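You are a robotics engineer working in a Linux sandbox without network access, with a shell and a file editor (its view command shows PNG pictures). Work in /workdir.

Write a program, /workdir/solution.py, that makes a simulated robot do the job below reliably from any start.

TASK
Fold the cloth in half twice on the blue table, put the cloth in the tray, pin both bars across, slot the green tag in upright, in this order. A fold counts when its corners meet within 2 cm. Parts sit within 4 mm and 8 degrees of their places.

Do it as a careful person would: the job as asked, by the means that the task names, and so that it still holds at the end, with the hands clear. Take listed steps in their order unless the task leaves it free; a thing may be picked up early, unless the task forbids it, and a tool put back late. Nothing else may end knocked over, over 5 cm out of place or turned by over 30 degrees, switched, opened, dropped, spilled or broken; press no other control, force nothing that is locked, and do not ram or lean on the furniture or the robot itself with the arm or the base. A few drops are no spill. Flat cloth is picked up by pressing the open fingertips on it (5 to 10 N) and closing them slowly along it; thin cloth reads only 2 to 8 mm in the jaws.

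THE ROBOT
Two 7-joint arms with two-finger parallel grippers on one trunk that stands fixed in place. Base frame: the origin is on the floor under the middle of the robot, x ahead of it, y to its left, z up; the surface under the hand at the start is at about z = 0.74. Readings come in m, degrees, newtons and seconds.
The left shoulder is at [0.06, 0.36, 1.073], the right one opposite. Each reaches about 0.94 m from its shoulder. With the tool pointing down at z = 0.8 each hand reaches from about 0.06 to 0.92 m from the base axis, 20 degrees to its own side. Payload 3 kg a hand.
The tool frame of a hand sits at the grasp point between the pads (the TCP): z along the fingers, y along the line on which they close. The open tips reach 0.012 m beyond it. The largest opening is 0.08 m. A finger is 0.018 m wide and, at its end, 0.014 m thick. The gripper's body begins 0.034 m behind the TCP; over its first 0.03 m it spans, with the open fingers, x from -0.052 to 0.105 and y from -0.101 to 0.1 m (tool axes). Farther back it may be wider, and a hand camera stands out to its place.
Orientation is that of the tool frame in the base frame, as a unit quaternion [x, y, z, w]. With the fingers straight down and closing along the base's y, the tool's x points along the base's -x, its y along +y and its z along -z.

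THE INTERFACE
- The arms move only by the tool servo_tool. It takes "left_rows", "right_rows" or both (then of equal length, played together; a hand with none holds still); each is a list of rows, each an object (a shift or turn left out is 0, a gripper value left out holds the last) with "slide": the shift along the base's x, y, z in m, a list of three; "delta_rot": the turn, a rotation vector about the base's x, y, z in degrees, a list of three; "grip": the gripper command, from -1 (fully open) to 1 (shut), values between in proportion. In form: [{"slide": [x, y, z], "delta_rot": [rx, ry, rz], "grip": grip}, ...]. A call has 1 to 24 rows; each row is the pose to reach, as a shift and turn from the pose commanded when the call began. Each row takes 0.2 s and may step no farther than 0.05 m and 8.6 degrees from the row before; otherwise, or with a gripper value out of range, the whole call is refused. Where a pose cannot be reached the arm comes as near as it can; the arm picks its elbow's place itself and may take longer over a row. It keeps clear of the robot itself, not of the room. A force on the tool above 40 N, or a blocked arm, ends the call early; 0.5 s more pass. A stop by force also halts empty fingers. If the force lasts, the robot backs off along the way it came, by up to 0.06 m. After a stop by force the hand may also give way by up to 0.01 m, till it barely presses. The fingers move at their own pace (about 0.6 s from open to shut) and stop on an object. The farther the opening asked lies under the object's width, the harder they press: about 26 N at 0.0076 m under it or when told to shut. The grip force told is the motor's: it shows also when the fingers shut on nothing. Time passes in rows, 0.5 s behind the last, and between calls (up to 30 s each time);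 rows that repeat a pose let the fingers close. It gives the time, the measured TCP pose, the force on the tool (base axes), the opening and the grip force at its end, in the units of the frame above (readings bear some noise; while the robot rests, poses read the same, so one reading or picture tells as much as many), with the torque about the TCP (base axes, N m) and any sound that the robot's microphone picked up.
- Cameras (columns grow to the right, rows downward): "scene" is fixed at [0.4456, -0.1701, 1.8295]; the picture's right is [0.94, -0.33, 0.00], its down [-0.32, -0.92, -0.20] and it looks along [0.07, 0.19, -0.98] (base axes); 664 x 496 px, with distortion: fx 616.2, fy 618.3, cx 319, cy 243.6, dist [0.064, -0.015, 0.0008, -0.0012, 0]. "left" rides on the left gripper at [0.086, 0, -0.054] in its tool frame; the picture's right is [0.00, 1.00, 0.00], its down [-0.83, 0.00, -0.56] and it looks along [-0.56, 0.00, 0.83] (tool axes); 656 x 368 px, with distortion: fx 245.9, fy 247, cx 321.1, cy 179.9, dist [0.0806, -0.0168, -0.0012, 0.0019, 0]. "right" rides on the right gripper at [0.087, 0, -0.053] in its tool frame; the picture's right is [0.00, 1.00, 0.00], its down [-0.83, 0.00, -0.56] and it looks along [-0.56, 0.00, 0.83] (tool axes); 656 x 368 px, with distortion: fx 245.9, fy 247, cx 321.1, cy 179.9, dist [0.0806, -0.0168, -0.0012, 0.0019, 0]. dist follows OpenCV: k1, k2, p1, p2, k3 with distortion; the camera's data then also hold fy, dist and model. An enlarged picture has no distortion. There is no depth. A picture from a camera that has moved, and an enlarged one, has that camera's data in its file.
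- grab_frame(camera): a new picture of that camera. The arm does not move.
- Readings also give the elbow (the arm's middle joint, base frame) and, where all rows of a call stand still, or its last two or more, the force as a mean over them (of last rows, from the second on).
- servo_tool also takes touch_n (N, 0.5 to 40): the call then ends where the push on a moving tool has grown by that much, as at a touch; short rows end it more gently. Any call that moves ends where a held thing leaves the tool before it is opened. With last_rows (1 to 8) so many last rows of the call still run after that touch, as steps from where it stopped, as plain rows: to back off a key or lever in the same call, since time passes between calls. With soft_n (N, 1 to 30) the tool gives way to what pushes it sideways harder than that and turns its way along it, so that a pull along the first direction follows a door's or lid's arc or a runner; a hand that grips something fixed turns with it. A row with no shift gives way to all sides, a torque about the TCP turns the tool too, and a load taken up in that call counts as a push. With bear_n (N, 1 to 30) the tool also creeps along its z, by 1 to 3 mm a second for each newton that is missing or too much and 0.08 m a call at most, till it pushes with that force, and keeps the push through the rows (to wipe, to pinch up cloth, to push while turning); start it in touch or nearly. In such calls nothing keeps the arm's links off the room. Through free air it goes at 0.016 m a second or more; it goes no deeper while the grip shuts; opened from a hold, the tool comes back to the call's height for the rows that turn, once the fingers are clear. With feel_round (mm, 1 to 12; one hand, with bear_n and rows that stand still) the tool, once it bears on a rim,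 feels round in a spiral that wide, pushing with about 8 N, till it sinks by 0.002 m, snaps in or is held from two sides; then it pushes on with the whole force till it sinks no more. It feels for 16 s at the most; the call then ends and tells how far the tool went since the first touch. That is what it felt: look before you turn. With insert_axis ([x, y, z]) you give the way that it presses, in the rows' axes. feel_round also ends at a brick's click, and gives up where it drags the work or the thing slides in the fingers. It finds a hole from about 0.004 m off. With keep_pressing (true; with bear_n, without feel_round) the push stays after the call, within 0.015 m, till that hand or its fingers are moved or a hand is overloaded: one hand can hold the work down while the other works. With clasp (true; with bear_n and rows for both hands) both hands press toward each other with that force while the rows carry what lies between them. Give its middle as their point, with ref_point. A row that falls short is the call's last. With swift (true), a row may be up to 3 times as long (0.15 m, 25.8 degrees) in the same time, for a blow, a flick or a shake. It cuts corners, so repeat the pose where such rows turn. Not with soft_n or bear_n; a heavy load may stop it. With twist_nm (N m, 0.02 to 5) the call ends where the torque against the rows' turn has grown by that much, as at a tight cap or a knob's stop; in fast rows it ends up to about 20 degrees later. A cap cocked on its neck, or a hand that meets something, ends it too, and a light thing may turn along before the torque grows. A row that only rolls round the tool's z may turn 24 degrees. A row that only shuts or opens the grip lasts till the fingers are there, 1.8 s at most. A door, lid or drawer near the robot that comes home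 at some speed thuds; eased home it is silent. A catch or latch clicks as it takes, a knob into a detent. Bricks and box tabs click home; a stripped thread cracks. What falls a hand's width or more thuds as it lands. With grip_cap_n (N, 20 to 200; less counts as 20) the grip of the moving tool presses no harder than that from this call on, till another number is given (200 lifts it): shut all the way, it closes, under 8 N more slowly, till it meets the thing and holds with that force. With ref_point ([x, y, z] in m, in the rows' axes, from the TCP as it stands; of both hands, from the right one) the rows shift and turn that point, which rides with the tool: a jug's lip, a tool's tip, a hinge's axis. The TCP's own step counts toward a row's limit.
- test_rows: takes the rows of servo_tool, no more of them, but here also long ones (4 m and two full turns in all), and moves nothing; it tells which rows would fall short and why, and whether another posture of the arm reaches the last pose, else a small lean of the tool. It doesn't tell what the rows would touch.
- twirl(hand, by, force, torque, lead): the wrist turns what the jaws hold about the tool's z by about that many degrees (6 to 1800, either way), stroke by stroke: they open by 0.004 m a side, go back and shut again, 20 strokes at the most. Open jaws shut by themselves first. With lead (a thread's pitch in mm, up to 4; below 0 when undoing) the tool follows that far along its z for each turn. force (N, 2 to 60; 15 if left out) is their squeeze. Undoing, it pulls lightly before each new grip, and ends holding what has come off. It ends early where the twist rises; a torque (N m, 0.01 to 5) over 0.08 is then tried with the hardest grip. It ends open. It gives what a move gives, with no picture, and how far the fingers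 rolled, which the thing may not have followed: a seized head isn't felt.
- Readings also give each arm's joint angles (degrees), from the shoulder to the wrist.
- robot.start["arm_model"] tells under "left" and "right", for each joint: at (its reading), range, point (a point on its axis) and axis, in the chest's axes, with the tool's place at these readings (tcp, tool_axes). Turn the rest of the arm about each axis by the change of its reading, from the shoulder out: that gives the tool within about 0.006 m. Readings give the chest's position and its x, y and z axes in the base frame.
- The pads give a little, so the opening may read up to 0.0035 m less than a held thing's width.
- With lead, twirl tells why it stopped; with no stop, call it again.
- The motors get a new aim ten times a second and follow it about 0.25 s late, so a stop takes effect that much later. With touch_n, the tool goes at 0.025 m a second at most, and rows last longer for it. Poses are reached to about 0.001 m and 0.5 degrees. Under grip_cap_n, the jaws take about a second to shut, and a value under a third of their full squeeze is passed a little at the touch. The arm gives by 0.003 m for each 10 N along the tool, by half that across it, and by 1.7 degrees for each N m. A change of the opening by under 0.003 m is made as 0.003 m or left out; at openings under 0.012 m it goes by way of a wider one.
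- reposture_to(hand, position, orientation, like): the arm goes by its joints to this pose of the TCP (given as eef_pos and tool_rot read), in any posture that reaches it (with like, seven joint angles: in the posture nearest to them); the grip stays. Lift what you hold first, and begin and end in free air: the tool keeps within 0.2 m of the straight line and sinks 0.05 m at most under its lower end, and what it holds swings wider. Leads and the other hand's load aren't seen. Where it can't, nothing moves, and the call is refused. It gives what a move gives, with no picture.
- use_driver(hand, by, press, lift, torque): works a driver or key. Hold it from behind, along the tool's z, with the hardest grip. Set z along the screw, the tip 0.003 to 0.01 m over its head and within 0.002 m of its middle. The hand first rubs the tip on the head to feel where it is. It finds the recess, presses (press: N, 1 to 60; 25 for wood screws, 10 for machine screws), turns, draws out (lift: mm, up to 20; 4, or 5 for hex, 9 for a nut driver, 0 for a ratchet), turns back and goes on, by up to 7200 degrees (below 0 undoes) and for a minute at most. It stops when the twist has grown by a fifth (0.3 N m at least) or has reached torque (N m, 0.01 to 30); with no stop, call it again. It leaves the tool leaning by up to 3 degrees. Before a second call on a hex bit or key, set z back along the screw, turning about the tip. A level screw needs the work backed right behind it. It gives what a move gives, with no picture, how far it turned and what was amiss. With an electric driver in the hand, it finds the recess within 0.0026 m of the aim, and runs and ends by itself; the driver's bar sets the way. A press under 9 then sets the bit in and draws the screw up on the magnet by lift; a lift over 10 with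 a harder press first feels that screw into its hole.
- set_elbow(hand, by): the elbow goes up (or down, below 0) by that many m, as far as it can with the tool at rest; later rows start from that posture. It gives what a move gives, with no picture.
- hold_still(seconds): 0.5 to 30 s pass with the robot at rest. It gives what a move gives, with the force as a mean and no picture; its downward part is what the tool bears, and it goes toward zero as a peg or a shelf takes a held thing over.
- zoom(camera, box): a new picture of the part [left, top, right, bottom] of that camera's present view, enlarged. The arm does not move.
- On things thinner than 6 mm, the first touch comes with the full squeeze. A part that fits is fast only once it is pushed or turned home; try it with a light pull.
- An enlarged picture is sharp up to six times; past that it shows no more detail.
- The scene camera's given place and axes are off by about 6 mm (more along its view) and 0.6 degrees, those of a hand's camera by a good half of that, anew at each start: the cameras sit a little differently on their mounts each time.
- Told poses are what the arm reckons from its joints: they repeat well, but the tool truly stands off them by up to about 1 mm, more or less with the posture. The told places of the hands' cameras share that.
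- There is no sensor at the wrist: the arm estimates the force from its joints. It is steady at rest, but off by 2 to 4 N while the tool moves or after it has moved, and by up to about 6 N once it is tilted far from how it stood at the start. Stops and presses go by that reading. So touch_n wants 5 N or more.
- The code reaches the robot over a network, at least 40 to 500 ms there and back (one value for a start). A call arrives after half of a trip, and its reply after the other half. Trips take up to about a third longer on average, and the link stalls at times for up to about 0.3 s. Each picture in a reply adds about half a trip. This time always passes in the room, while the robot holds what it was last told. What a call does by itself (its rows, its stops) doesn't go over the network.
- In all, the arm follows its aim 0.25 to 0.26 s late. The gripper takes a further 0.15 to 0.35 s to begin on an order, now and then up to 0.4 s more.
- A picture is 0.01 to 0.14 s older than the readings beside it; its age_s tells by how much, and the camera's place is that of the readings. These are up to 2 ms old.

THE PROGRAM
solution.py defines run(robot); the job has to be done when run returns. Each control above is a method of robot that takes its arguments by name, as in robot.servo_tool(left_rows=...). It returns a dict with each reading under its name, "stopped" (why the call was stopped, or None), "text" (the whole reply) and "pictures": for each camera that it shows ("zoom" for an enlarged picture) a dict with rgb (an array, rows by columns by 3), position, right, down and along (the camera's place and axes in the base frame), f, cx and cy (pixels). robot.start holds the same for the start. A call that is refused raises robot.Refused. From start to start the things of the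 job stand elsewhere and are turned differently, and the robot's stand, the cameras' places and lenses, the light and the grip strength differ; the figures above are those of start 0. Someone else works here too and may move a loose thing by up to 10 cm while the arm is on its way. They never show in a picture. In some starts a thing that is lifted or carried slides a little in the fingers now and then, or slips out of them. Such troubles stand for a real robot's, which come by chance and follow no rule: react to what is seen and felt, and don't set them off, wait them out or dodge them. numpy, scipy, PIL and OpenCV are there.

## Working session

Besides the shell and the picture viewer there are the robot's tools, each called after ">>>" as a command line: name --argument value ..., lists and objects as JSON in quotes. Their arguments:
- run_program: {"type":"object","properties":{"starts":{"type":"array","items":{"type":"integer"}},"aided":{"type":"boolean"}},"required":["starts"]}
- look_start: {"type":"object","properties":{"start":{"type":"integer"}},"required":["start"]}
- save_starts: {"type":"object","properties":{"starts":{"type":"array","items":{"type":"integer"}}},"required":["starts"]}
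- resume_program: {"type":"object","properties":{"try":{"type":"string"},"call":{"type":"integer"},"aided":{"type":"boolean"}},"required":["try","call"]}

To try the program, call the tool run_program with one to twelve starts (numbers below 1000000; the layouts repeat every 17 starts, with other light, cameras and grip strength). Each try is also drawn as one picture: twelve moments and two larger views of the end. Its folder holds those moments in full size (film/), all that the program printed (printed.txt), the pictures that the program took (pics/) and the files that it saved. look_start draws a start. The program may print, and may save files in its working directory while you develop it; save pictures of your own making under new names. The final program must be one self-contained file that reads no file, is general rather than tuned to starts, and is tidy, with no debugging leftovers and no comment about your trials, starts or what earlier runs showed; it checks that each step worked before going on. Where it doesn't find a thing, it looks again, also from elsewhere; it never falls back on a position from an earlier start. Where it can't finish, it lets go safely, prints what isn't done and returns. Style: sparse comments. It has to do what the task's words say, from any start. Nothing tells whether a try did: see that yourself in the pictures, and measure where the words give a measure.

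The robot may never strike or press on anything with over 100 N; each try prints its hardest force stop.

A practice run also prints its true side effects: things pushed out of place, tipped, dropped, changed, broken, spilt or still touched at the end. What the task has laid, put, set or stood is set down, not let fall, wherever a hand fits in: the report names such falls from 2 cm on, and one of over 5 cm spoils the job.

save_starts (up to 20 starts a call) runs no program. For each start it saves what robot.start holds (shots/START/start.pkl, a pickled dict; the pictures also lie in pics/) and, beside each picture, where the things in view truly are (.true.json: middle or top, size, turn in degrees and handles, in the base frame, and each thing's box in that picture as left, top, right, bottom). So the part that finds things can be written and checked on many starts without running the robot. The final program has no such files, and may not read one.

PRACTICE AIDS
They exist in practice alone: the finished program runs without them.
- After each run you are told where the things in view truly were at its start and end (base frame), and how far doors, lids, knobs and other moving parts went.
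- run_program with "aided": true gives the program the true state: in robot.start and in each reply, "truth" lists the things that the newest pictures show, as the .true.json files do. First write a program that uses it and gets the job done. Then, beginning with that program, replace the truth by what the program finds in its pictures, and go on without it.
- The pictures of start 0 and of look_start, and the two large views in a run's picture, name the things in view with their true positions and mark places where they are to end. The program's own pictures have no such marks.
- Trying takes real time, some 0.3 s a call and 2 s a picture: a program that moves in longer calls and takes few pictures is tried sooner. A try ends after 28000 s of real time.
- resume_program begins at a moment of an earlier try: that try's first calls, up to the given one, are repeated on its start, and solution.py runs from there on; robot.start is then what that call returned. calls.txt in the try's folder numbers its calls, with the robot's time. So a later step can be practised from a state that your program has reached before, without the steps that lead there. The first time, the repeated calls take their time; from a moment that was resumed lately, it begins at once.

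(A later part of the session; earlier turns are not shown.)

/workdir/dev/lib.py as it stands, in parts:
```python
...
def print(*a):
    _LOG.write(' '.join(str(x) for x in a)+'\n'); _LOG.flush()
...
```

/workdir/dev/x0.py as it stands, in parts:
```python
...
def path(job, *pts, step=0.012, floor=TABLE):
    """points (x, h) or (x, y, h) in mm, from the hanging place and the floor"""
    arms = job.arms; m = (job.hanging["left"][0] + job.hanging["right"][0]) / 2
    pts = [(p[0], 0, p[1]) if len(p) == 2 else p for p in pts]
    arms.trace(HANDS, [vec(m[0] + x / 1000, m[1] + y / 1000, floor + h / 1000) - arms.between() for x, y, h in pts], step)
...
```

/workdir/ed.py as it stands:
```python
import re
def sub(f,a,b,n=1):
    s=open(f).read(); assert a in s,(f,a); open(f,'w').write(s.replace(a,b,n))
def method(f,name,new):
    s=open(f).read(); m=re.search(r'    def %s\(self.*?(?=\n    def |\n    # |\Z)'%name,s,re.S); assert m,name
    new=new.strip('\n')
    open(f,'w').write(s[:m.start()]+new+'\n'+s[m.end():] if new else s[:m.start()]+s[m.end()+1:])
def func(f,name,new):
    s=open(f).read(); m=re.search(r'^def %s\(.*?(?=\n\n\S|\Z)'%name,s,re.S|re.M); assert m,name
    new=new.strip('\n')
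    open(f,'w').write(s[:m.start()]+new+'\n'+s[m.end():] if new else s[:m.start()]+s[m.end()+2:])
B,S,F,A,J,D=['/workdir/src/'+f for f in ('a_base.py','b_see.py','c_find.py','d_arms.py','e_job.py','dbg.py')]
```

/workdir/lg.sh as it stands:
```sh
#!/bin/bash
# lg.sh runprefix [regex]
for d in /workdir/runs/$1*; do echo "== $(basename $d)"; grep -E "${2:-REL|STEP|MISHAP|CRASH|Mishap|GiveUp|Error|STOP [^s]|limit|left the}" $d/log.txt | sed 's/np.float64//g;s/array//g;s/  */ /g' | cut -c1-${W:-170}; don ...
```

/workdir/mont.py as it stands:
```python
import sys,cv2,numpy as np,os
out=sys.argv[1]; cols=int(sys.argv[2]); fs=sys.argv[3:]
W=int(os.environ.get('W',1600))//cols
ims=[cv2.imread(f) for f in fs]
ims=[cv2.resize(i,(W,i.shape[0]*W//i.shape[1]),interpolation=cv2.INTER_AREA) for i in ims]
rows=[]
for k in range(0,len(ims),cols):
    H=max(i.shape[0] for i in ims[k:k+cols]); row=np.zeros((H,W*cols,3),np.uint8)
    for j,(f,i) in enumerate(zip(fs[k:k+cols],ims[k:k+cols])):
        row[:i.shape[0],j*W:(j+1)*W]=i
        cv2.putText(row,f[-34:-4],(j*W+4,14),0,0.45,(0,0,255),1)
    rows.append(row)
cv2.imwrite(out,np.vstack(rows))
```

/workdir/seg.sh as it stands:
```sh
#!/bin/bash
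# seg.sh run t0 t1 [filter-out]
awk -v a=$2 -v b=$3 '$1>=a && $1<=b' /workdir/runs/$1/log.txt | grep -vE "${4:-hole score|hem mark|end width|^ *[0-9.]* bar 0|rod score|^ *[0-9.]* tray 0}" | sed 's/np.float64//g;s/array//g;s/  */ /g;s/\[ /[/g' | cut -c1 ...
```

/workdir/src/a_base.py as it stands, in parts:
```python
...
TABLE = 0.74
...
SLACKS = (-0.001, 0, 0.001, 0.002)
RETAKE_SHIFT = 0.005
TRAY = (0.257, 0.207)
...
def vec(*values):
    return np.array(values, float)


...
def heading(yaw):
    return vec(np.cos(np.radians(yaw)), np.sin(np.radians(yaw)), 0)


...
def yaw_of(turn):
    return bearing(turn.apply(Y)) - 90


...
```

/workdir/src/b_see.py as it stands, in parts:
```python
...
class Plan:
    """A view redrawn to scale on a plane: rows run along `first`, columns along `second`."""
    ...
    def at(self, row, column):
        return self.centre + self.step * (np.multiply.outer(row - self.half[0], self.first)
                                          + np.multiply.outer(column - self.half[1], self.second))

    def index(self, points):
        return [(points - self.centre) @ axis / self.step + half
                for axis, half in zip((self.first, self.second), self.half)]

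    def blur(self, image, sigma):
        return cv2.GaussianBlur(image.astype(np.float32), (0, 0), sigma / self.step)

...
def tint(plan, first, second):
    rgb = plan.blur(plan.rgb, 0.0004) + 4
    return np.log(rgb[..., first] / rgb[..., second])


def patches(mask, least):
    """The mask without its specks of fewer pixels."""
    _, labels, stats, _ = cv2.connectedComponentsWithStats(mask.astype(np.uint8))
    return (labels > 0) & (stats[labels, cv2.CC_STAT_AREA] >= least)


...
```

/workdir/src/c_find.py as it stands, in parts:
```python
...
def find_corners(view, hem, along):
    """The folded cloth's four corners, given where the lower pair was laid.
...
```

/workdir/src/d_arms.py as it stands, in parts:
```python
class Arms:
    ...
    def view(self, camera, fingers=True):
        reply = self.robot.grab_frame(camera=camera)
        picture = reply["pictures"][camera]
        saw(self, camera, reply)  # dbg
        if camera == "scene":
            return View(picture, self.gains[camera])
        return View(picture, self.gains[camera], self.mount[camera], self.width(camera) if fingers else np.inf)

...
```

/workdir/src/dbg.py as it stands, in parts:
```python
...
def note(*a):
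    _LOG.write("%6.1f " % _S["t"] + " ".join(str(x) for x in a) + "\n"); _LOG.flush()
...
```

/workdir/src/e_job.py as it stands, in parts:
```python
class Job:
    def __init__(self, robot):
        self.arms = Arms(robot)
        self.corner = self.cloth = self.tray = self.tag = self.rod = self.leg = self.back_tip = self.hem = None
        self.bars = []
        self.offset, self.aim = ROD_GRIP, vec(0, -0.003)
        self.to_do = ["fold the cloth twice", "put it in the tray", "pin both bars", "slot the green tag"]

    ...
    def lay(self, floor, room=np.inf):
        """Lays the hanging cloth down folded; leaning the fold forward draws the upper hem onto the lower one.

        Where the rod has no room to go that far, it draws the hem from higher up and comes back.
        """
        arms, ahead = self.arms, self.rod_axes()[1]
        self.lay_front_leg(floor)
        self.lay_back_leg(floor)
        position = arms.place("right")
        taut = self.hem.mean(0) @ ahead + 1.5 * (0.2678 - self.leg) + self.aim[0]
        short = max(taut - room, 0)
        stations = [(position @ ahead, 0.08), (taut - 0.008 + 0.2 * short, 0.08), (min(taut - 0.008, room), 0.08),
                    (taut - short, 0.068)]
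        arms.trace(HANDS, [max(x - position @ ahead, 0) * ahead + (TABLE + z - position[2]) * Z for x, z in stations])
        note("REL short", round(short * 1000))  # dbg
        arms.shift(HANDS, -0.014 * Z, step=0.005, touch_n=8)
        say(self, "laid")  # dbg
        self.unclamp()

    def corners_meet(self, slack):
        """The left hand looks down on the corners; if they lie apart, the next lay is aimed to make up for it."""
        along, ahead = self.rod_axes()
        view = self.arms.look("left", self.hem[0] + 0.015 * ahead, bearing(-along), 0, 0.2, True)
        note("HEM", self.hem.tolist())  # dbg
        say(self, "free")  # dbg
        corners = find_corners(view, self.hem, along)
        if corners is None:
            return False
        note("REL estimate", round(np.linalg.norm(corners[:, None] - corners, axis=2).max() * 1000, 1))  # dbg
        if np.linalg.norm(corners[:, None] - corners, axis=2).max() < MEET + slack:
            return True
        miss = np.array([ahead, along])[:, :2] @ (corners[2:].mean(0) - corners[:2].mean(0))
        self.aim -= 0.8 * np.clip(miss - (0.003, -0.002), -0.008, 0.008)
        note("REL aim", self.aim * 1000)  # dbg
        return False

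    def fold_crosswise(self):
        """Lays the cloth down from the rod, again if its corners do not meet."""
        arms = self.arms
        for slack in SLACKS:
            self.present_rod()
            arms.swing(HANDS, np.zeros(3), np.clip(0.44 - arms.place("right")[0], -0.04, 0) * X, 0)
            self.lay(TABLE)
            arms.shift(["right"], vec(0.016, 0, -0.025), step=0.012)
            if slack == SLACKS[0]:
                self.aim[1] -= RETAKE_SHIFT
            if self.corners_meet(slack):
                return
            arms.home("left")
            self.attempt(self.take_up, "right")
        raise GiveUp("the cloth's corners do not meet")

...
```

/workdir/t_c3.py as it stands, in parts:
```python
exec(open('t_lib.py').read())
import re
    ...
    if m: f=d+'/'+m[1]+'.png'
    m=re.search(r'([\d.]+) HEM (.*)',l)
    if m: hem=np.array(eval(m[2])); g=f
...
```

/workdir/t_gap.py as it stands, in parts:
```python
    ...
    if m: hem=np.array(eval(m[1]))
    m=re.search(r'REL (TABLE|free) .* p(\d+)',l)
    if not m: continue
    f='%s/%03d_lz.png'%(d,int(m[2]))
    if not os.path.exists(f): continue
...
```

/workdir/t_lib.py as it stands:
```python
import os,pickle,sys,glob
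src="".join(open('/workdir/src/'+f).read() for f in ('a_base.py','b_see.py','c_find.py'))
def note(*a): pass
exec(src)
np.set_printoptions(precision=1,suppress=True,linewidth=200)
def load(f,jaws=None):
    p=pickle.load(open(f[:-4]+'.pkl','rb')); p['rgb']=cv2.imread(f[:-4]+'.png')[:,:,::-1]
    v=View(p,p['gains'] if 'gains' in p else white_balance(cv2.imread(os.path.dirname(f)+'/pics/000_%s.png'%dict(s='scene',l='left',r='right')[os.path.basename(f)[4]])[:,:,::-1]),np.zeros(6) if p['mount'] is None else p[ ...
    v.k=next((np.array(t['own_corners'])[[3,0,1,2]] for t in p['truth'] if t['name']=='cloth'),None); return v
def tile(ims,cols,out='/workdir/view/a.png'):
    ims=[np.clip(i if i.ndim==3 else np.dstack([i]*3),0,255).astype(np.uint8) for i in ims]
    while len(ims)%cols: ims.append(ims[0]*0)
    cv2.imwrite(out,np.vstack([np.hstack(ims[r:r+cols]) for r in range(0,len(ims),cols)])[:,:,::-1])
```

>>> run_program --starts '[153,152,150,148]' --aided true

```text
start 153: the program ran to its end; ended at 310 s after 158 calls; force stops 0; side effects: ks bar is still touched; picture: runs/126_start153/film.png
truly, at the start (base frame, m): cloth middle [0.53, -0.129, 0.741], its own corners [[0.395, 0.058, 0.741], [0.396, -0.302, 0.742], [0.656, -0.311, 0.741], [0.655, 0.049, 0.741]], 100% lying open; blue table top [0.649, 0.315, 0.74], turned -90.0 degrees; tray top [0.545, 0.215, 0.744], turned -90.0 degrees; keeper bar middle [0.703, -0.179, 0.748], turned -86.0 degrees; keeper bar middle [0.805, -0.166, 0.748], turned -99.0 degrees; green tag middle [0.705, 0.03, 0.78], turned -90.0 degrees; leaflet middle [0.843, 0.325, 0.873], turned -90.0 degrees; tray middle [0.539, 0.215, 0.767], turned -90.0 degrees; swatch pad middle [0.6, 0.415, 0.752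], turned -180.0 degrees; red tag middle [0.765, 0.03, 0.78], turned -90.0 degrees; binding roll middle [0.46, 0.415, 0.756], turned 90.0 degrees; brown mailer right inner wall middle [0.52, 0.513, 0.741], turned to 0.0 degrees (shut 90.0, open 0.0); brown mailer right wall top middle [0.52, 0.545, 0.741], turned to 0.0 degrees (shut 90.0, open 0.0); brown mailer right back ear middle [0.612, 0.582, 0.741], turned to 0.0 degrees (shut 90.0, open 0.0); brown mailer right outer wall middle [0.52, 0.577, 0.741], turned to 0.0 degrees (shut 90.0, open 0.0)
truly, at the end (base frame, m): cloth middle [0.561, -0.104, 0.748], its own corners [[0.486, -0.028, 0.742], [0.48, -0.033, 0.742], [0.477, -0.049, 0.741], [0.503, -0.031, 0.744]], 26% lying open; blue table top [0.649, 0.315, 0.74], turned -90.0 degrees; tray top [0.545, 0.215, 0.744], turned -90.0 degrees; keeper bar middle [0.608, -0.148, 0.76], turned -90.0 degrees; keeper bar middle [0.805, -0.166, 0.748], turned -99.0 degrees; green tag middle [0.705, 0.03, 0.78], turned -90.0 degrees; tray middle [0.539, 0.215, 0.767], turned -90.0 degrees; red tag middle [0.765, 0.03, 0.78], turned -90.0 degrees; label roll middle [0.89, -0.205, 0.76], turned 90.0 degrees; label roll middle [0.898, -0.28, 0.76], turned 90.0 degrees; label roll middle [0.898, -0.13, 0.76], turned 90.0 degrees; label roll middle [0.89, -0.055, 0.76], turned 90.0 degrees
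truly, parts that move: brown mailer right inner wall turns from 90 (shut) to 0 (open) degrees: 0 at the start, 0 to 0 on the way, 0 at the end; brown mailer right wall top turns from 90 (shut) to 0 (open) degrees: 0 at the start, 0 to 0 on the way, 0 at the end; brown mailer right back ear turns from 90 (shut) to 0 (open) degrees: 0 at the start, 0 to 0 on the way, 0 at the end; brown mailer right outer wall turns from 90 (shut) to 0 (open) degrees: 0 at the start, 0 to 0 on the way, 0 at the end; brown mailer back wall turns from 90 (shut) to 0 (open) degrees: -0 at the start, -0 to -0 on the way, -0 at the end; brown mailer right lid wing turns from 90 (shut) to 0 (open) degrees: 0 at the start, 0 to 0 on the way, 0 at the end

start 152: the program ran to its end; ended at 239 s after 133 calls; force stops 0; side effects: ks bar is still touched; picture: runs/126_start152/film.png
truly, at the start (base frame, m): cloth middle [0.53, -0.029, 0.741], its own corners [[0.395, 0.158, 0.741], [0.396, -0.202, 0.742], [0.656, -0.211, 0.741], [0.655, 0.149, 0.741]], 100% lying open; blue table top [0.649, 0.415, 0.74], turned -90.0 degrees; tray top [0.545, 0.315, 0.744], turned -90.0 degrees; keeper bar middle [0.819, -0.137, 0.748], turned 84.0 degrees; keeper bar middle [0.696, -0.077, 0.748], turned 87.0 degrees; green tag middle [0.705, 0.13, 0.78], turned -90.0 degrees; tray middle [0.539, 0.315, 0.767], turned -90.0 degrees; red tag middle [0.765, 0.13, 0.78], turned -90.0 degrees; binding roll middle [0.46, 0.515, 0.756], turned 90.0 degrees; swatch pad middle [0.6, 0.515, 0.752], turned -180.0 degrees; leaflet middle [0.843, 0.425, 0.873], turned -90.0 degrees
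truly, at the end (base frame, m): cloth middle [0.573, 0.009, 0.748], its own corners [[0.497, 0.075, 0.744], [0.484, 0.068, 0.744], [0.491, 0.073, 0.741], [0.501, 0.068, 0.746]], 26% lying open; blue table top [0.649, 0.415, 0.74], turned -90.0 degrees; tray top [0.545, 0.315, 0.744], turned -90.0 degrees; keeper bar middle [0.819, -0.137, 0.748], turned 84.0 degrees; keeper bar middle [0.615, -0.047, 0.761], turned 90.0 degrees; green tag middle [0.705, 0.13, 0.78], turned -90.0 degrees; tray middle [0.539, 0.315, 0.767], turned -90.0 degrees; label roll middle [0.89, -0.105, 0.76], turned 90.0 degrees; red tag middle [0.765, 0.13, 0.78], turned -90.0 degrees; label roll middle [0.898, -0.18, 0.76], turned 90.0 degrees; label roll middle [0.898, -0.03, 0.76], turned 90.0 degrees; label roll middle [0.89, 0.045, 0.76], turned 90.0 degrees
truly, parts that move: brown mailer right inner wall turns from 90 (shut) to 0 (open) degrees: 0 at the start, 0 to 0 on the way, 0 at the end; brown mailer right wall top turns from 90 (shut) to 0 (open) degrees: 0 at the start, 0 to 0 on the way, 0 at the end; brown mailer right outer wall turns from 90 (shut) to 0 (open) degrees: 0 at the start, 0 to 0 on the way, 0 at the end; brown mailer right back ear turns from 90 (shut) to 0 (open) degrees: 0 at the start, 0 to 0 on the way, 0 at the end; brown mailer right front ear turns from 90 (shut) to 0 (open) degrees: -0 at the start, -0 to -0 on the way, -0 at the end; brown mailer front wall turns from 90 (shut) to 0 (open) degrees: 0 at the start, 0 to 0 on the way, 0 at the end

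start 150: the program ran to its end; ended at 270 s after 149 calls; force stops 0; side effects: ks bar is still touched; picture: runs/126_start150/film.png
truly, at the start (base frame, m): cloth middle [0.53, -0.129, 0.741], its own corners [[0.395, 0.058, 0.741], [0.396, -0.302, 0.742], [0.656, -0.311, 0.741], [0.655, 0.049, 0.741]], 100% lying open; blue table top [0.649, 0.315, 0.74], turned -90.0 degrees; tray top [0.545, 0.215, 0.744], turned -90.0 degrees; keeper bar middle [0.713, -0.155, 0.748], turned 91.0 degrees; keeper bar middle [0.816, -0.103, 0.748], turned -80.0 degrees; green tag middle [0.705, 0.03, 0.78], turned -90.0 degrees; tray middle [0.539, 0.215, 0.767], turned -90.0 degrees; leaflet middle [0.843, 0.325, 0.873], turned -90.0 degrees; red tag middle [0.765, 0.03, 0.78], turned -90.0 degrees; swatch pad middle [0.6, 0.415, 0.752], turned -180.0 degrees; label roll middle [0.89, -0.205, 0.76], turned 90.0 degrees; label roll middle [0.898, -0.28, 0.76], turned 90.0 degrees; label roll middle [0.898, -0.13, 0.76], turned 90.0 degrees; label roll middle [0.89, -0.055, 0.76], turned 90.0 degrees
truly, at the end (base frame, m): cloth middle [0.572, -0.094, 0.748], its own corners [[0.496, -0.026, 0.744], [0.486, -0.03, 0.744], [0.492, -0.027, 0.741], [0.501, -0.035, 0.746]], 26% lying open; blue table top [0.649, 0.315, 0.74], turned -90.0 degrees; tray top [0.545, 0.215, 0.744], turned -90.0 degrees; keeper bar middle [0.614, -0.147, 0.761], turned 90.0 degrees; keeper bar middle [0.816, -0.103, 0.748], turned -80.0 degrees; green tag middle [0.705, 0.03, 0.78], turned -90.0 degrees; tray middle [0.539, 0.215, 0.767], turned -90.0 degrees; label roll middle [0.89, -0.205, 0.76], turned 90.0 degrees; red tag middle [0.765, 0.03, 0.78], turned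 -90.0 degrees; label roll middle [0.898, -0.28, 0.76], turned 90.0 degrees; label roll middle [0.898, -0.13, 0.76], turned 90.0 degrees; label roll middle [0.89, -0.055, 0.76], turned 90.0 degrees
truly, parts that move: brown mailer right front ear turns from 90 (shut) to 0 (open) degrees: -0 at the start, -0 to -0 on the way, -0 at the end; brown mailer right inner wall turns from 90 (shut) to 0 (open) degrees: 0 at the start, 0 to 0 on the way, 0 at the end; brown mailer right wall top turns from 90 (shut) to 0 (open) degrees: 0 at the start, 0 to 0 on the way, 0 at the end; brown mailer right outer wall turns from 90 (shut) to 0 (open) degrees: 0 at the start, 0 to 0 on the way, 0 at the end; brown mailer right back ear turns from 90 (shut) to 0 (open) degrees: 0 at the start, 0 to 0 on the way, 0 at the end; brown mailer back wall turns from 90 (shut) to 0 (open) degrees: -0 at the start, -0 to -0 on the way, -0 at the end; brown mailer right lid wing turns from 90 (shut) to 0 (open) degrees: 0 at the start, 0 to 0 on the way, 0 at the end

start 148: the program ran to its end; ended at 223 s after 123 calls; force stops 0; side effects: ks bar is still touched; picture: runs/126_start148/film.png
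truly, at the start (base frame, m): cloth middle [0.523, -0.094, 0.741], its own corners [[0.38, 0.086, 0.741], [0.397, -0.273, 0.742], [0.657, -0.269, 0.741], [0.64, 0.089, 0.741]], 100% lying open; blue table top [0.649, 0.365, 0.74], turned -90.0 degrees; tray top [0.545, 0.265, 0.744], turned -90.0 degrees; keeper bar middle [0.699, -0.15, 0.748], turned -96.0 degrees; keeper bar middle [0.804, -0.018, 0.748], turned -91.0 degrees; green tag middle [0.705, 0.08, 0.78], turned -90.0 degrees; tray middle [0.539, 0.265, 0.767], turned -90.0 degrees; binding roll middle [0.46, 0.465, 0.756], turned 90.0 degrees; red tag middle [0.765, 0.08, 0.78], turned -90.0 degrees; swatch pad middle [0.6, 0.465, 0.752], turned -180.0 degrees; leaflet middle [0.843, 0.375, 0.873], turned -90.0 degrees; label roll middle [0.898, -0.23, 0.76], turned 90.0 degrees; brown mailer right inner wall middle [0.52, 0.564, 0.741], turned to 0.0 degrees (shut 90.0, open 0.0); label roll middle [0.89, -0.155, 0.76], turned 90.0 degrees
truly, at the end (base frame, m): cloth middle [0.575, -0.037, 0.749], its own corners [[0.497, 0.027, 0.744], [0.485, 0.023, 0.744], [0.491, 0.028, 0.741], [0.501, 0.015, 0.746]], 26% lying open; blue table top [0.649, 0.365, 0.74], turned -90.0 degrees; tray top [0.545, 0.265, 0.744], turned -90.0 degrees; keeper bar middle [0.617, -0.088, 0.762], turned -90.0 degrees; keeper bar middle [0.804, -0.018, 0.748], turned -91.0 degrees; green tag middle [0.705, 0.08, 0.78], turned -90.0 degrees; tray middle [0.539, 0.265, 0.767], turned -90.0 degrees; label roll middle [0.89, -0.155, 0.76], turned 90.0 degrees; red tag middle [0.765, 0.08, 0.78], turned -90.0 degrees; label roll middle [0.898, -0.23, 0.76], turned 90.0 degrees; label roll middle [0.898, -0.08, 0.76],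 turned 90.0 degrees; label roll middle [0.89, -0.005, 0.76], turned 90.0 degrees
truly, parts that move: brown mailer right inner wall turns from 90 (shut) to 0 (open) degrees: 0 at the start, 0 to 0 on the way, 0 at the end; brown mailer right front ear turns from 90 (shut) to 0 (open) degrees: -0 at the start, -0 to -0 on the way, -0 at the end; brown mailer right wall top turns from 90 (shut) to 0 (open) degrees: 0 at the start, 0 to 0 on the way, 0 at the end; brown mailer right outer wall turns from 90 (shut) to 0 (open) degrees: 0 at the start, 0 to 0 on the way, 0 at the end; brown mailer right back ear turns from 90 (shut) to 0 (open) degrees: 0 at the start, 0 to 0 on the way, 0 at the end; brown mailer front wall turns from 90 (shut) to 0 (open) degrees: 0 at the start, 0 to 0 on the way, 0 at the end
```

```bash
cd /workdir && W=135 ./lg.sh 126 "VARIANT|strip miss|squared|dragged|REL (A|free|leg|estimate|corners) |MISHAP" | sed 's/REL //'
```

```text
== 126_start148
 0.0 VARIANT {'n': 4, 'off': (0, -30, 0)}
 110.1 strip miss [124.7 12. ] yaw 0.6
 141.6 strip miss [ -1.7 -35.3] yaw -0.5
 157.6 dragged L [ 4. 7. -2.] R [-1. 1. -2.] from rod [110. -60. -14.] top 0.766
 170.2 squared L [ 3. 6. -2.] R [-1. 1. -2.] from rod [110. -25. -14.] top 0.771
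 195.2 A x -20 -7 15 22 | u 190 198 193 195 | L 127 136 193 194 | GAP 79 top 1.003 p20
 198.3 leg 193.5
 223.2 free x -116 -120 -132 -126 | u 189 201 197 202 | L 23 25 25 28 | GAP 18 top 0.777 p24
 223.2 corners [[0.0, 0.0], [-8.0, -4.0], [-3.0, -3.0], [5.0, -0.0]]
 223.2 estimate 13.2
== 126_start150
 0.0 VARIANT {'n': 4, 'off': (0, 30, 0)}
 86.2 MISHAP lay_out_rod the bar was moved
 109.3 MISHAP lay_out_rod stopped in row 8 (right hand): the held thing left the tool; the commanded pose is now the measured one
 149.5 strip miss [127.6 9.8] yaw 0.7
 183.5 strip miss [ 0.3 25. ] yaw -0.8
 200.1 dragged L [ 2. 8. -2.] R [ 0. -1. -1.] from rod [110. 1. -14.] top 0.766
 212.2 squared L [ 2. 7. -2.] R [-1. -2. -1.] from rod [109. -25. -14.] top 0.766
 239.4 A x -19 -9 17 26 | u 192 199 188 185 | L 128 137 194 194 | GAP 81 top 1.002 p26
 242.6 leg 193.6
 269.6 free x -113 -118 -128 -122 | u 196 205 201 204 | L 23 25 25 28 | GAP 16 top 0.776 p30
 269.6 corners [[0.0, 0.0], [0.0, 0.0], [6.0, -1.0], [11.0, 2.0]]
 269.6 estimate 11.5
== 126_start152
 0.0 VARIANT {'n': 4, 'off': (17, 0, 8)}
 84.9 MISHAP lay_out_rod the bar was missed
 125.5 strip miss [125.9 8.3] yaw 0.1
 162.3 strip miss [21.4 4.8] yaw 8.5
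 176.7 dragged L [ 2. 7. -2.] R [-1. 0. -2.] from rod [130. -11. -14.] top 0.764
 187.3 squared L [ 1. 7. -2.] R [-1. 0. -2.] from rod [112. -9. -14.] top 0.765
 211.2 A x -22 -13 13 23 | u 193 200 189 191 | L 129 136 194 193 | GAP 78 top 1.002 p22
 214.1 leg 193.4
 238.8 free x -113 -117 -130 -123 | u 200 207 200 205 | L 23 25 25 28 | GAP 17 top 0.775 p26
 238.8 corners [[0.0, 0.0], [-9.0, -4.0], [-5.0, -4.0], [7.0, -6.0]]
 238.8 estimate 16.4
== 126_start153
 0.0 VARIANT {'n': 4, 'off': (-18, 10, -10)}
 123.1 strip miss [129.1 14.3] yaw 0.6
 158.2 strip miss [-23.5 0.9] yaw -9.8
 175.9 dragged L [ 5. 10. -2.] R [-1. 5. -1.] from rod [ 85. -35. -14.] top 0.764
 190.0 squared L [ 5. 10. -2.] R [-1. 5. -1.] from rod [104. -44. -14.] top 0.765
 221.7 A x -23 -11 15 24 | u 190 198 187 186 | L 126 137 195 198 | GAP 86 top 1.001 p20
 225.5 leg 196.8
 254.0 free x -108 -117 -128 -119 | u 201 208 199 205 | L 24 26 27 29 | GAP 20 top 0.776 p24
 254.0 corners [[0.0, 0.0], [-11.0, -4.0], [1.0, 2.0], [9.0, -6.0]]
 254.0 estimate 19.9
 278.2 A x -20 -15 11 25 | u 191 192 185 165 | L 119 137 195 204 | GAP 100 top 1.001 p26
 281.8 leg 195.8
 309.5 free x -105 -122 -128 -131 | u 202 205 200 184 | L 25 27 27 28 | GAP 32 top 0.774 p30
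 309.5 corners [[0.0, 0.0], [0.0, 0.0], [-3.0, 2.0], [13.0, -2.0]]
 309.5 estimate 16.5
```

```bash
cd /workdir && cat > t_aim.py <<'EOF'
import glob,re,sys
import numpy as np
np.set_printoptions(precision=0,suppress=True,linewidth=200)
rows={}
for d in sorted(sum([glob.glob('runs/%s*'%a) for a in sys.argv[1:]],[])):
    try: L=open(d+'/log.txt').read().split('\n')
    except: continue
    n=0; tray=False; st={}
    for l in L:
        if 'rod in tray' in l: tray=True
        m=re.search(r'REL short (\d+)',l)
        if m: short=int(m[1])
        m=re.search(r'REL leg (\S+)',l)
        if m: leg=float(m[1])
        m=re.search(r'REL (\w+) +x(.*)\| u(.*)\| L(.*)\| GAP (\d+)',l)
        if not m: continue
        k=np.array([m[2].split(),m[3].split()],float).T; st[m[1]]=k
        if m[1]=='free' and 'trailed' in st:
            t=st.pop('trailed'); n+=1
            kind='first' if n==1 else 'tray' if tray else 'relay'
            mid=lambda k:k[:2].mean(0)-k[2:].mean(0)
            rows.setdefault((kind,d[5:8]>='125'),[]).append((d[5:].replace('_start',' '),k,mid(t),short,leg))
gap=lambda k:np.linalg.norm(k[:,None]-k,axis=2).max()
for key,R in sorted(rows.items()):
    K=np.array([r[1] for r in R]); M=K[:,:2].mean(1)-K[:,2:].mean(1)
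    print(key,len(R),'mid',M.mean(0),M.std(0),'trailed',np.mean([r[2] for r in R],0),np.std([r[2] for r in R],0),'b',(K[:,0]-K[:,1]).mean(0),(K[:,0]-K[:,1]).std(0),'f',(K[:,3]-K[:,2]).mean(0),(K[:,3]-K[:,2]).std(0))
    print('   gaps',np.sort([gap(k) for k in K]))
    best=min(((np.mean([gap(k+np.array([[x,u]]*2+[[0,0]]*2))**4 for k in K]),x,u) for x in range(-14,15) for u in range(-14,15)))
    print('   best',best[1:],np.sort([gap(k+np.array([best[1:]]*2+[[0,0]]*2)) for k in K]))
EOF
python3 t_aim.py 113 114 115 117 118 119 12
```

```text
Traceback (most recent call last):
  File "/workdir/t_aim.py", line 22, in <module>
    rows.setdefault((kind,d[5:8]>='125'),[]).append((d[5:].replace('_start',' '),k,mid(t),short,leg))
                                                                                          ^^^^^
NameError: name 'short' is not defined
```

```bash
cd /workdir && sed -i 's/n=0; tray=False; st={}/n=0; tray=False; st={}; short=leg=0/' t_aim.py; python3 t_aim.py 105 107 108 113 114 115 117 118 119 12; grep -h "0.26[0-9]* - self.leg" runs/{105,108,113,114,115}*/solution.py | sort | uniq -c
```

```text
('first', False) 27 mid [-3.  1.] [10.  5.] trailed [-4. -2.] [9. 6.] b [ 5. -8.] [4. 7.] f [6. 8.] [2. 5.]
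   gaps [11. 11. 11. 12. 12. 13. 13. 13. 13. 14. 14. 14. 14. 15. 15. 15. 16. 16. 18. 18. 18. 19. 20. 25. 31. 33. 34.]
   best (0, -3) [12. 13. 13. 13. 14. 14. 14. 14. 14. 15. 15. 15. 15. 16. 16. 16. 17. 17. 18. 19. 19. 20. 20. 24. 30. 30. 34.]
('first', True) 4 mid [11. -1.] [1. 3.] trailed [-8. -4.] [1. 2.] b [ 6. -9.] [2. 2.] f [7. 5.] [1. 1.]
   gaps [16. 17. 18. 20.]
   best (-12, 1) [ 9. 10. 11. 13.]
('relay', False) 4 mid [-4.  1.] [6. 5.] trailed [-4. -1.] [9. 4.] b [ 9. -4.] [ 6. 15.] f [6. 7.] [6. 7.]
   gaps [13. 17. 25. 26.]
   best (0, -2) [13. 17. 24. 26.]
('relay', True) 1 mid [16. 12.] [0. 0.] trailed [2. 6.] [0. 0.] b [17. -3.] [0. 0.] f [ -3. -16.] [0. 0.]
   gaps [32.]
   best (-14, -14) [17.]
('tray', False) 34 mid [-3.  2.] [8. 7.] trailed [-4. -0.] [6. 7.] b [ 9. -4.] [5. 6.] f [3. 6.] [ 3. 10.]
   gaps [ 9. 10. 11. 11. 12. 12. 13. 14. 14. 14. 14. 15. 16. 16. 17. 18. 18. 18. 18. 19. 20. 21. 21. 22. 22. 22. 23. 23. 24. 26. 26. 27. 33. 35.]
   best (3, -4) [10. 11. 11. 11. 12. 12. 14. 15. 15. 15. 16. 16. 16. 16. 16. 17. 18. 18. 18. 18. 19. 19. 20. 21. 21. 22. 22. 22. 24. 26. 26. 27. 30. 32.]
```

```bash
cd /workdir && for b in 108 113 114 115 123; do grep -h "taut = " $(ls -d runs/$b* | head -1)/solution.py; done; sed -i "s/d\[5:8\]>='125'/d[5:8]/" t_aim.py; python3 t_aim.py 113 114 115 126 | grep -v "^   best"
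```

```text
        taut = self.hem.mean(0) @ ahead + LEGS - self.leg - 0.044 + floor - TABLE
        taut = self.hem.mean(0) @ ahead + 1.5 * (0.2655 - self.leg)
('first', '113') 3 mid [-7.  3.] [1. 2.] trailed [-7. -2.] [2. 3.] b [ 6. -5.] [1. 4.] f [5. 8.] [0. 4.]
   gaps [12. 14. 15.]
('first', '114') 8 mid [-1. -2.] [12.  2.] trailed [-2. -5.] [12.  2.] b [  5. -10.] [3. 3.] f [6. 6.] [2. 2.]
   gaps [12. 13. 14. 15. 15. 16. 20. 31.]
('first', '115') 8 mid [-8. -1.] [3. 1.] trailed [-10.  -3.] [2. 2.] b [  2. -10.] [0. 1.] f [6. 4.] [1. 1.]
   gaps [11. 11. 11. 13. 13. 13. 18. 19.]
('first', '126') 4 mid [11. -1.] [1. 3.] trailed [-8. -4.] [1. 2.] b [ 6. -9.] [2. 2.] f [7. 5.] [1. 1.]
   gaps [16. 17. 18. 20.]
('relay', '114') 1 mid [-8. -2.] [0. 0.] trailed [-6. -2.] [0. 0.] b [ 3. -8.] [0. 0.] f [8. 3.] [0. 0.]
   gaps [13.]
('relay', '126') 1 mid [16. 12.] [0. 0.] trailed [2. 6.] [0. 0.] b [17. -3.] [0. 0.] f [ -3. -16.] [0. 0.]
   gaps [32.]
('tray', '113') 5 mid [-4.  4.] [6. 6.] trailed [-3.  1.] [2. 6.] b [11. -4.] [5. 5.] f [4. 3.] [3. 8.]
   gaps [14. 16. 18. 18. 20.]
('tray', '114') 8 mid [-6.  1.] [5. 6.] trailed [-3. -0.] [5. 6.] b [12. -6.] [5. 4.] f [ 4. -1.] [3. 3.]
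   gaps [14. 14. 15. 16. 18. 19. 21. 23.]
('tray', '115') 8 mid [-5. -1.] [7. 2.] trailed [-10.  -4.] [5. 2.] b [ 6. -8.] [2. 1.] f [4. 1.] [1. 1.]
   gaps [ 9. 10. 11. 11. 12. 12. 22. 23.]
```

```bash
cd /workdir && W=150 ./seg.sh 126_start153 270 312 "mv |HEM|HELD|sag"; R=runs/126_start153; W=1400 python3 mont.py view/b.png 2 $R/029_lz.png $R/030_lz.png
```

```text
 275.5 pic 025_l
 278.2 pic 026_lz
 278.2 REL A x -20 -15 11 25 | u 191 192 185 165 | L 119 137 195 204 | GAP 100 top 1.001 p26
 281.8 pic 027_lz
 281.8 REL leg 195.8
 288.3 pic 028_lz
 288.3 REL C x -20 -17 8 15 | u 194 194 190 167 | L 118 138 194 204 | GAP 97 top 1.006 p28
 288.3 REL back 193.8
 293.8 REL drag x -24 -23 -26 -31 | u 194 194 191 172 | L 118 138 176 176 | GAP 62 top 0.928 p28
 295.6 pic 029_lz
 295.6 hem mark 0.12
 295.6 REL hover x -18 -12 1 -5 | u 194 195 192 174 | L 118 138 176 176 | GAP 63 top 0.928 p29
 295.6 REL hem [[3.0, 191.0], [3.0, 191.0]] side -12
 299.9 REL trailed x -45 -60 -52 -56 | u 199 201 201 186 | L 107 115 114 115 | GAP 19 top 0.867 p29
 302.4 REL short 0
 303.7 REL laid x -88 -105 -111 -114 | u 202 205 200 184 | L 50 52 52 53 | GAP 32 top 0.804 p29
 309.5 pic 030_lz
 309.5 REL free x -105 -122 -128 -131 | u 202 205 200 184 | L 25 27 27 28 | GAP 32 top 0.774 p30
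 309.5 REL corners [[0.0, 0.0], [0.0, 0.0], [-3.0, 2.0], [13.0, -2.0]]
 309.5 REL estimate 16.5
 309.5 REL END x -105 -122 -128 -131 | u 202 205 200 184 | L 25 27 27 28 | GAP 32 top 0.774 p30
```

View /workdir/view/b.png

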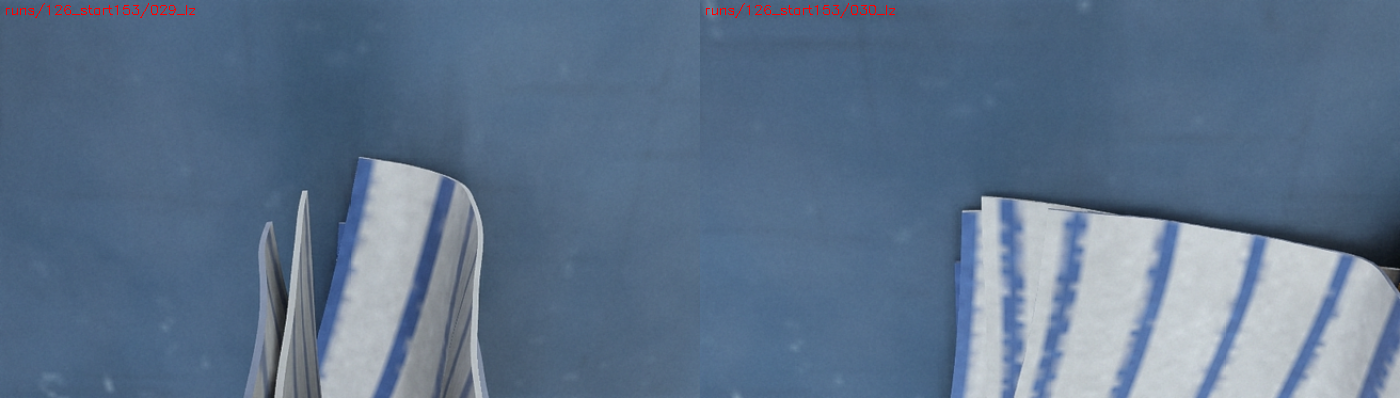

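```bash
cd /workdir && cat > t_he.py <<'EOF'
exec(open('t_lib.py').read())
import re
np.set_printoptions(precision=0)
for d in sorted(sum([glob.glob('runs/%s*'%a) for a in sys.argv[1:]],[])):
  hem=None;last=None;out=[]
  if not os.path.exists(d+'/log.txt'): continue
  for l in open(d+'/log.txt'):
    m=re.search(r'HEM (.*)',l)
    if m: hem=np.array(eval(m[1]))
    m=re.search(r'REL (TABLE|free) .* p(\d+)',l)
    if not m or hem is None: continue
    f='%s/%03d_lz.png'%(d,int(m[2]))
    if not os.path.exists(f): continue
    v=load(f); r,q=v.p['poses']['right']; along=heading(yaw_of(q)); ahead=np.cross(along,Z); k=v.k
    if k is None or (last is not None and np.allclose(last,hem)): continue
    last=hem; A=np.array([ahead,along]).T
    c=find_corners(v,hem,along); g=99 if c is None else np.linalg.norm(c[:,None]-c,axis=2).max()*1000
    out.append('%s e%.0f t%.0f'%((k[2:].mean(0)-hem.mean(0))@A*1000,g,np.linalg.norm(k[:,None]-k,axis=2).max()*1000))
  if out: print(d[5:].replace('_start',' '),' | '.join(out))
EOF
python3 t_he.py 113 114 115 117 118 119 120 121 122 126
```

```text
113 37 [0. 1.] e15 t15 | [-1.  1.] e18 t18
113 38 [ 2. -4.] e11 t13 | [7. 6.] e19 t19 | [ 4. -3.] e15 t14
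113 41 [ 4. -0.] e11 t15 | [ 8. -5.] e21 t20 | [ 5. -6.] e16 t17
114 19 [ 3. -1.] e12 t12 | [10. -2.] e14 t21
114 25 [4. 1.] e11 t15 | [ 5. -5.] e15 t19
114 34 [ 4. -1.] e16 t17 | [4. 1.] e12 t14
114 37 [-3.  8.] e27 t31 | [4. 2.] e6 t19 | [ 4. -2.] e19 t22
114 38 [-6.  3.] e16 t20 | [  6. -11.] e16 t23
114 40 [6. 2.] e12 t13 | [7. 2.] e19 t19
114 41 [5. 0.] e9 t15 | [5. 0.] e13 t14
114 45 [2. 1.] e11 t16 | [4. 0.] e16 t16
115 124 [ 1. -1.] e10 t11 | [ 1. -1.] e12 t12
115 125 [-2. -1.] e12 t12 | [-0.  0.] e11 t11
115 126 [-1. -1.] e16 t14 | [ 3. -1.] e12 t12
115 127 [-1. -0.] e13 t13 | [-1. -0.] e10 t10
115 128 [-2. -1.] e12 t12 | [-1. -0.] e9 t10
115 129 [ 2. -3.] e12 t20 | [3. 4.] e17 t23
115 130 [-2. -4.] e14 t13 | [ 1. -1.] e13 t12
115 131 [-1.  1.] e16 t18 | [ 2. -4.] e17 t22
122 120 [-6. -5.] e29 t34 | [ 5. -4.] e5 t26
126 148 [0. 1.] e13 t18
126 150 [3. 1.] e11 t16
126 152 [-1. -1.] e16 t17
126 153 [-0. -2.] e20 t20 | [-11. -12.] e17 t32
```

```bash
cd /workdir && cat > /tmp/e7.py <<'EOF'
from ed import *
sub(J,"1.5 * (0.2678 - self.leg) + self.aim[0]","1.5 * (0.2665 - self.leg) + self.aim[0] / 2")
sub(J,"ROD_GRIP, vec(0, -0.003)","ROD_GRIP, vec(-0.006, -0.003)")
sub(J,"self.aim[1] -= RETAKE_SHIFT","self.aim += RETAKE_SHIFT")
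sub(B,"RETAKE_SHIFT = 0.005","RETAKE_SHIFT = (0.006, -0.007)")
sub(J,"miss - (0.003, -0.002), -0.008, 0.008)","miss - (0.002, -0.001), -0.01, 0.01)")
EOF
PYTHONPATH=. python3 /tmp/e7.py; cat > t_g2.py <<'EOF'
exec(open('t_lib.py').read())
import re
ims=[]; E=[]
for d in sorted(sum([glob.glob('runs/%s*'%a) for a in sys.argv[1:]],[])):
  hem=None;last=None
  if not os.path.exists(d+'/log.txt'): continue
  for l in open(d+'/log.txt'):
    m=re.search(r'HEM (.*)',l)
    if m: hem=np.array(eval(m[1]))
    m=re.search(r'REL (TABLE|free) .* p(\d+)',l)
    if not m or hem is None: continue
    f='%s/%03d_lz.png'%(d,int(m[2]))
    if not os.path.exists(f): continue
    v=load(f); r,q=v.p['poses']['right']; along=heading(yaw_of(q)); ahead=np.cross(along,Z); k=v.k
    if k is None or (last is not None and np.allclose(last,hem)): continue
    last=hem
    find_corners(v,hem,along); plan,white,labels,c=DBG
    t=np.linalg.norm(k[:,None]-k,axis=2).max(); g=np.linalg.norm(c[:,None]-c,axis=2).max(); E.append((g*1000,t*1000))
    if abs(t-g)<0.0042: continue
    im=np.ascontiguousarray(np.clip(plan.rgb,0,255).astype(np.uint8)[::-1]); H=len(im)-1
    im=cv2.resize(im[40:190,30:200],None,fx=1.7,fy=1.7)
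    P=lambda p:(int((plan.index(p)[1]-30)*1.7),int((H-plan.index(p)[0]-40)*1.7))
    for p,n in zip(k,('BO','BI','FI','FO')): cv2.circle(im,P(p),2,(0,255,0),-1); cv2.putText(im,n,P(p),0,0.35,(0,160,0))
    for p in c: cv2.circle(im,P(vec(*p,0)),5,(255,0,0),1)
    cv2.putText(im,'%s e%.0f t%.0f'%(d[5:].replace('_start',' '),g*1000,t*1000),(2,14),0,0.5,(255,255,0)); ims.append(im)
tile(ims[:20],5); E=np.array(E); print(len(E),(E[:,0]-E[:,1]).mean(),(E[:,0]-E[:,1]).std(),'silent',((E[:,0]<19)&(E[:,1]>19.5)).sum(),'false',((E[:,0]>19)&(E[:,1]<18)).sum())
EOF
python3 t_g2.py 113 114 115 122 126
```

```text
48 -2.90895912422746 4.43675625092812 silent 9 false 0
```

View /workdir/view/a.png

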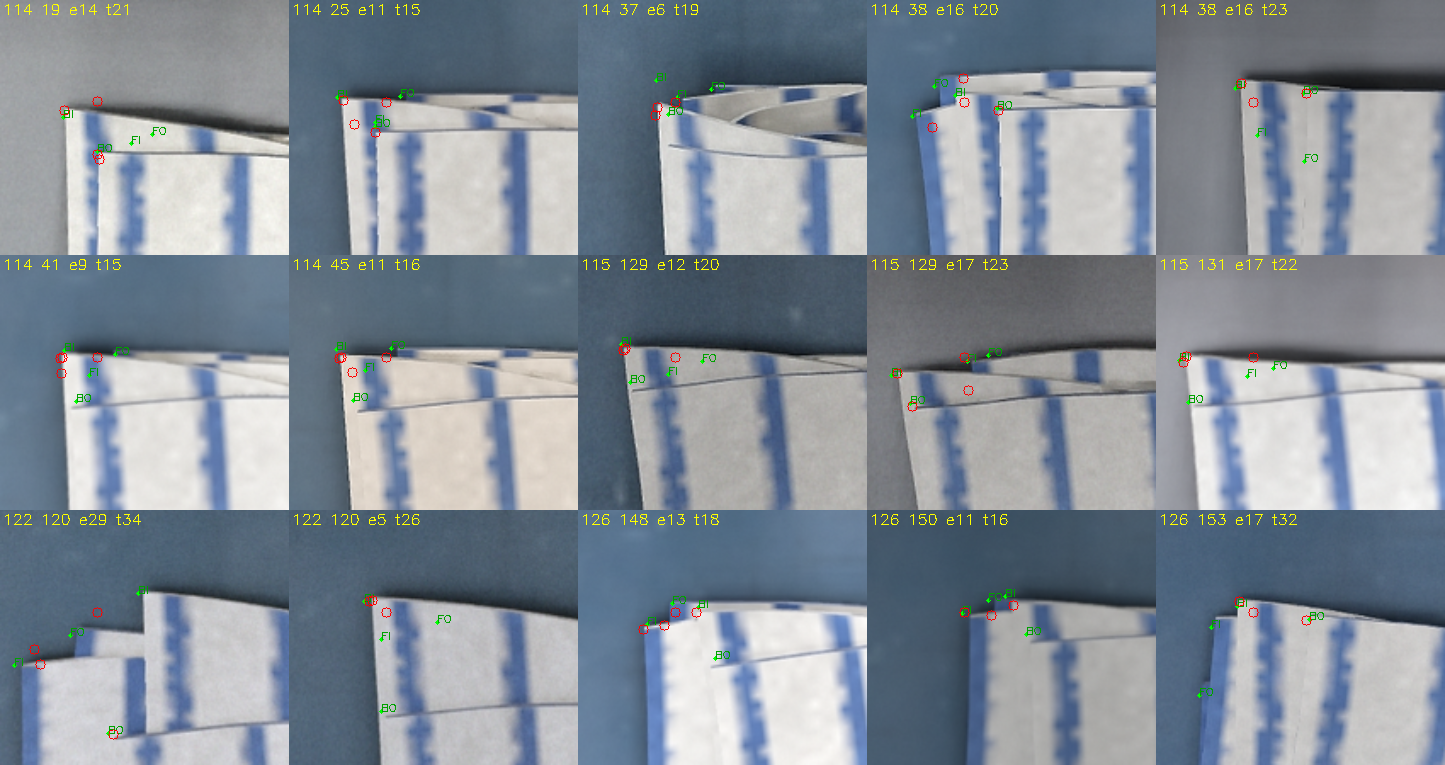

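```bash
cd /workdir && cat > /tmp/e8.py <<'EOF'
from ed import *
func(F,'find_corners','''
def follow_side(plan, corner):
    """Moves the top layer's corner onto that layer's side edge, if this shows as a thin dark line further in."""
    light = np.log(plan.blur(plan.rgb[..., 0], 0.0003) + 4)
    depth = np.minimum(np.roll(light, 4, 0), np.roll(light, -4, 0)) - light
    row, column = plan.index(corner)
    rows, ways = np.arange(8, int(row)), np.arange(8, 70)
    lines = np.max([np.median(map_coordinates(depth, np.broadcast_arrays(rows[:, None] + slope * ways, column + ways),
                                              order=1), axis=1) for slope in np.linspace(-0.3, 0.3, 25)], axis=0)
    found = rows[lines > 0.05]
    return plan.at(found[0] + 1, column) if len(found) else corner


def find_corners(view, hem, along):
    """The folded cloth's four corners, given where the lower pair was laid.

    The top corner, white on white, is told by the first stripe that has no other one close behind it.
    """
    ahead = np.cross(along, Z)
    plan = Plan(view, hem[0] + 0.025 * ahead + 0.004 * Z, (0.04, 0.06), 0.0004, along, ahead)
    red, shade = plan.blur(plan.rgb[..., 0], 0.0005), tint(plan, 2, 0)
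    bright = red > np.percentile(red, 85)
    overexposed = np.mean(view.picture["rgb"][..., 0] > 250) > 0.05
    least = np.median(red[bright]) * (0.9 if overexposed else 0.8)
    white = patches((red > least) & (shade < np.median(shade[bright]) + 0.07), 400)
    if not white.any():
        return None
    inside = cv2.morphologyEx(np.pad(white, 40).astype(np.uint8), cv2.MORPH_CLOSE, np.ones((1, 31)))[40:-40, 40:-40] > 0
    stripes = patches(inside & (shade > np.median(shade[white]) + 0.2), 150)
    count, labels = cv2.connectedComponents(stripes.astype(np.uint8))
    ends = []
    for label in range(1, count):
        rows, columns = np.nonzero(labels == label)
        if rows.min() < 10:
            ends.append(plan.at(rows.max(), columns[rows > rows.max() - 25].mean()))
    ends.sort(key=lambda end: end @ ahead)
    tops = [end - 0.008 * ahead for end, following in zip(ends, ends[1:]) if (following - end) @ ahead > 0.0195]
    rows, columns = np.nonzero(white)
    outermost = np.argmax(rows - columns)
    if np.linalg.norm(hem[0] - hem[1]) < 0.002:
        hem = hem[0], hem[0] + 0.003 * ahead - 0.003 * along
    corners = np.array([*hem, plan.at(rows[outermost], columns[outermost]), *(follow_side(plan, t) for t in tops[:1])])[:, :2]
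    global DBG; DBG = plan, white, labels, corners  # dbg
    note("REL corners", ((corners - hem[0][:2]) * 1000).round().tolist())  # dbg
    return corners if tops else None
''')
EOF
PYTHONPATH=. python3 /tmp/e8.py; python3 t_g2.py 113 114 115 122 126
```

```text
48 -0.7509451663304172 3.508558777023939 silent 6 false 1
```

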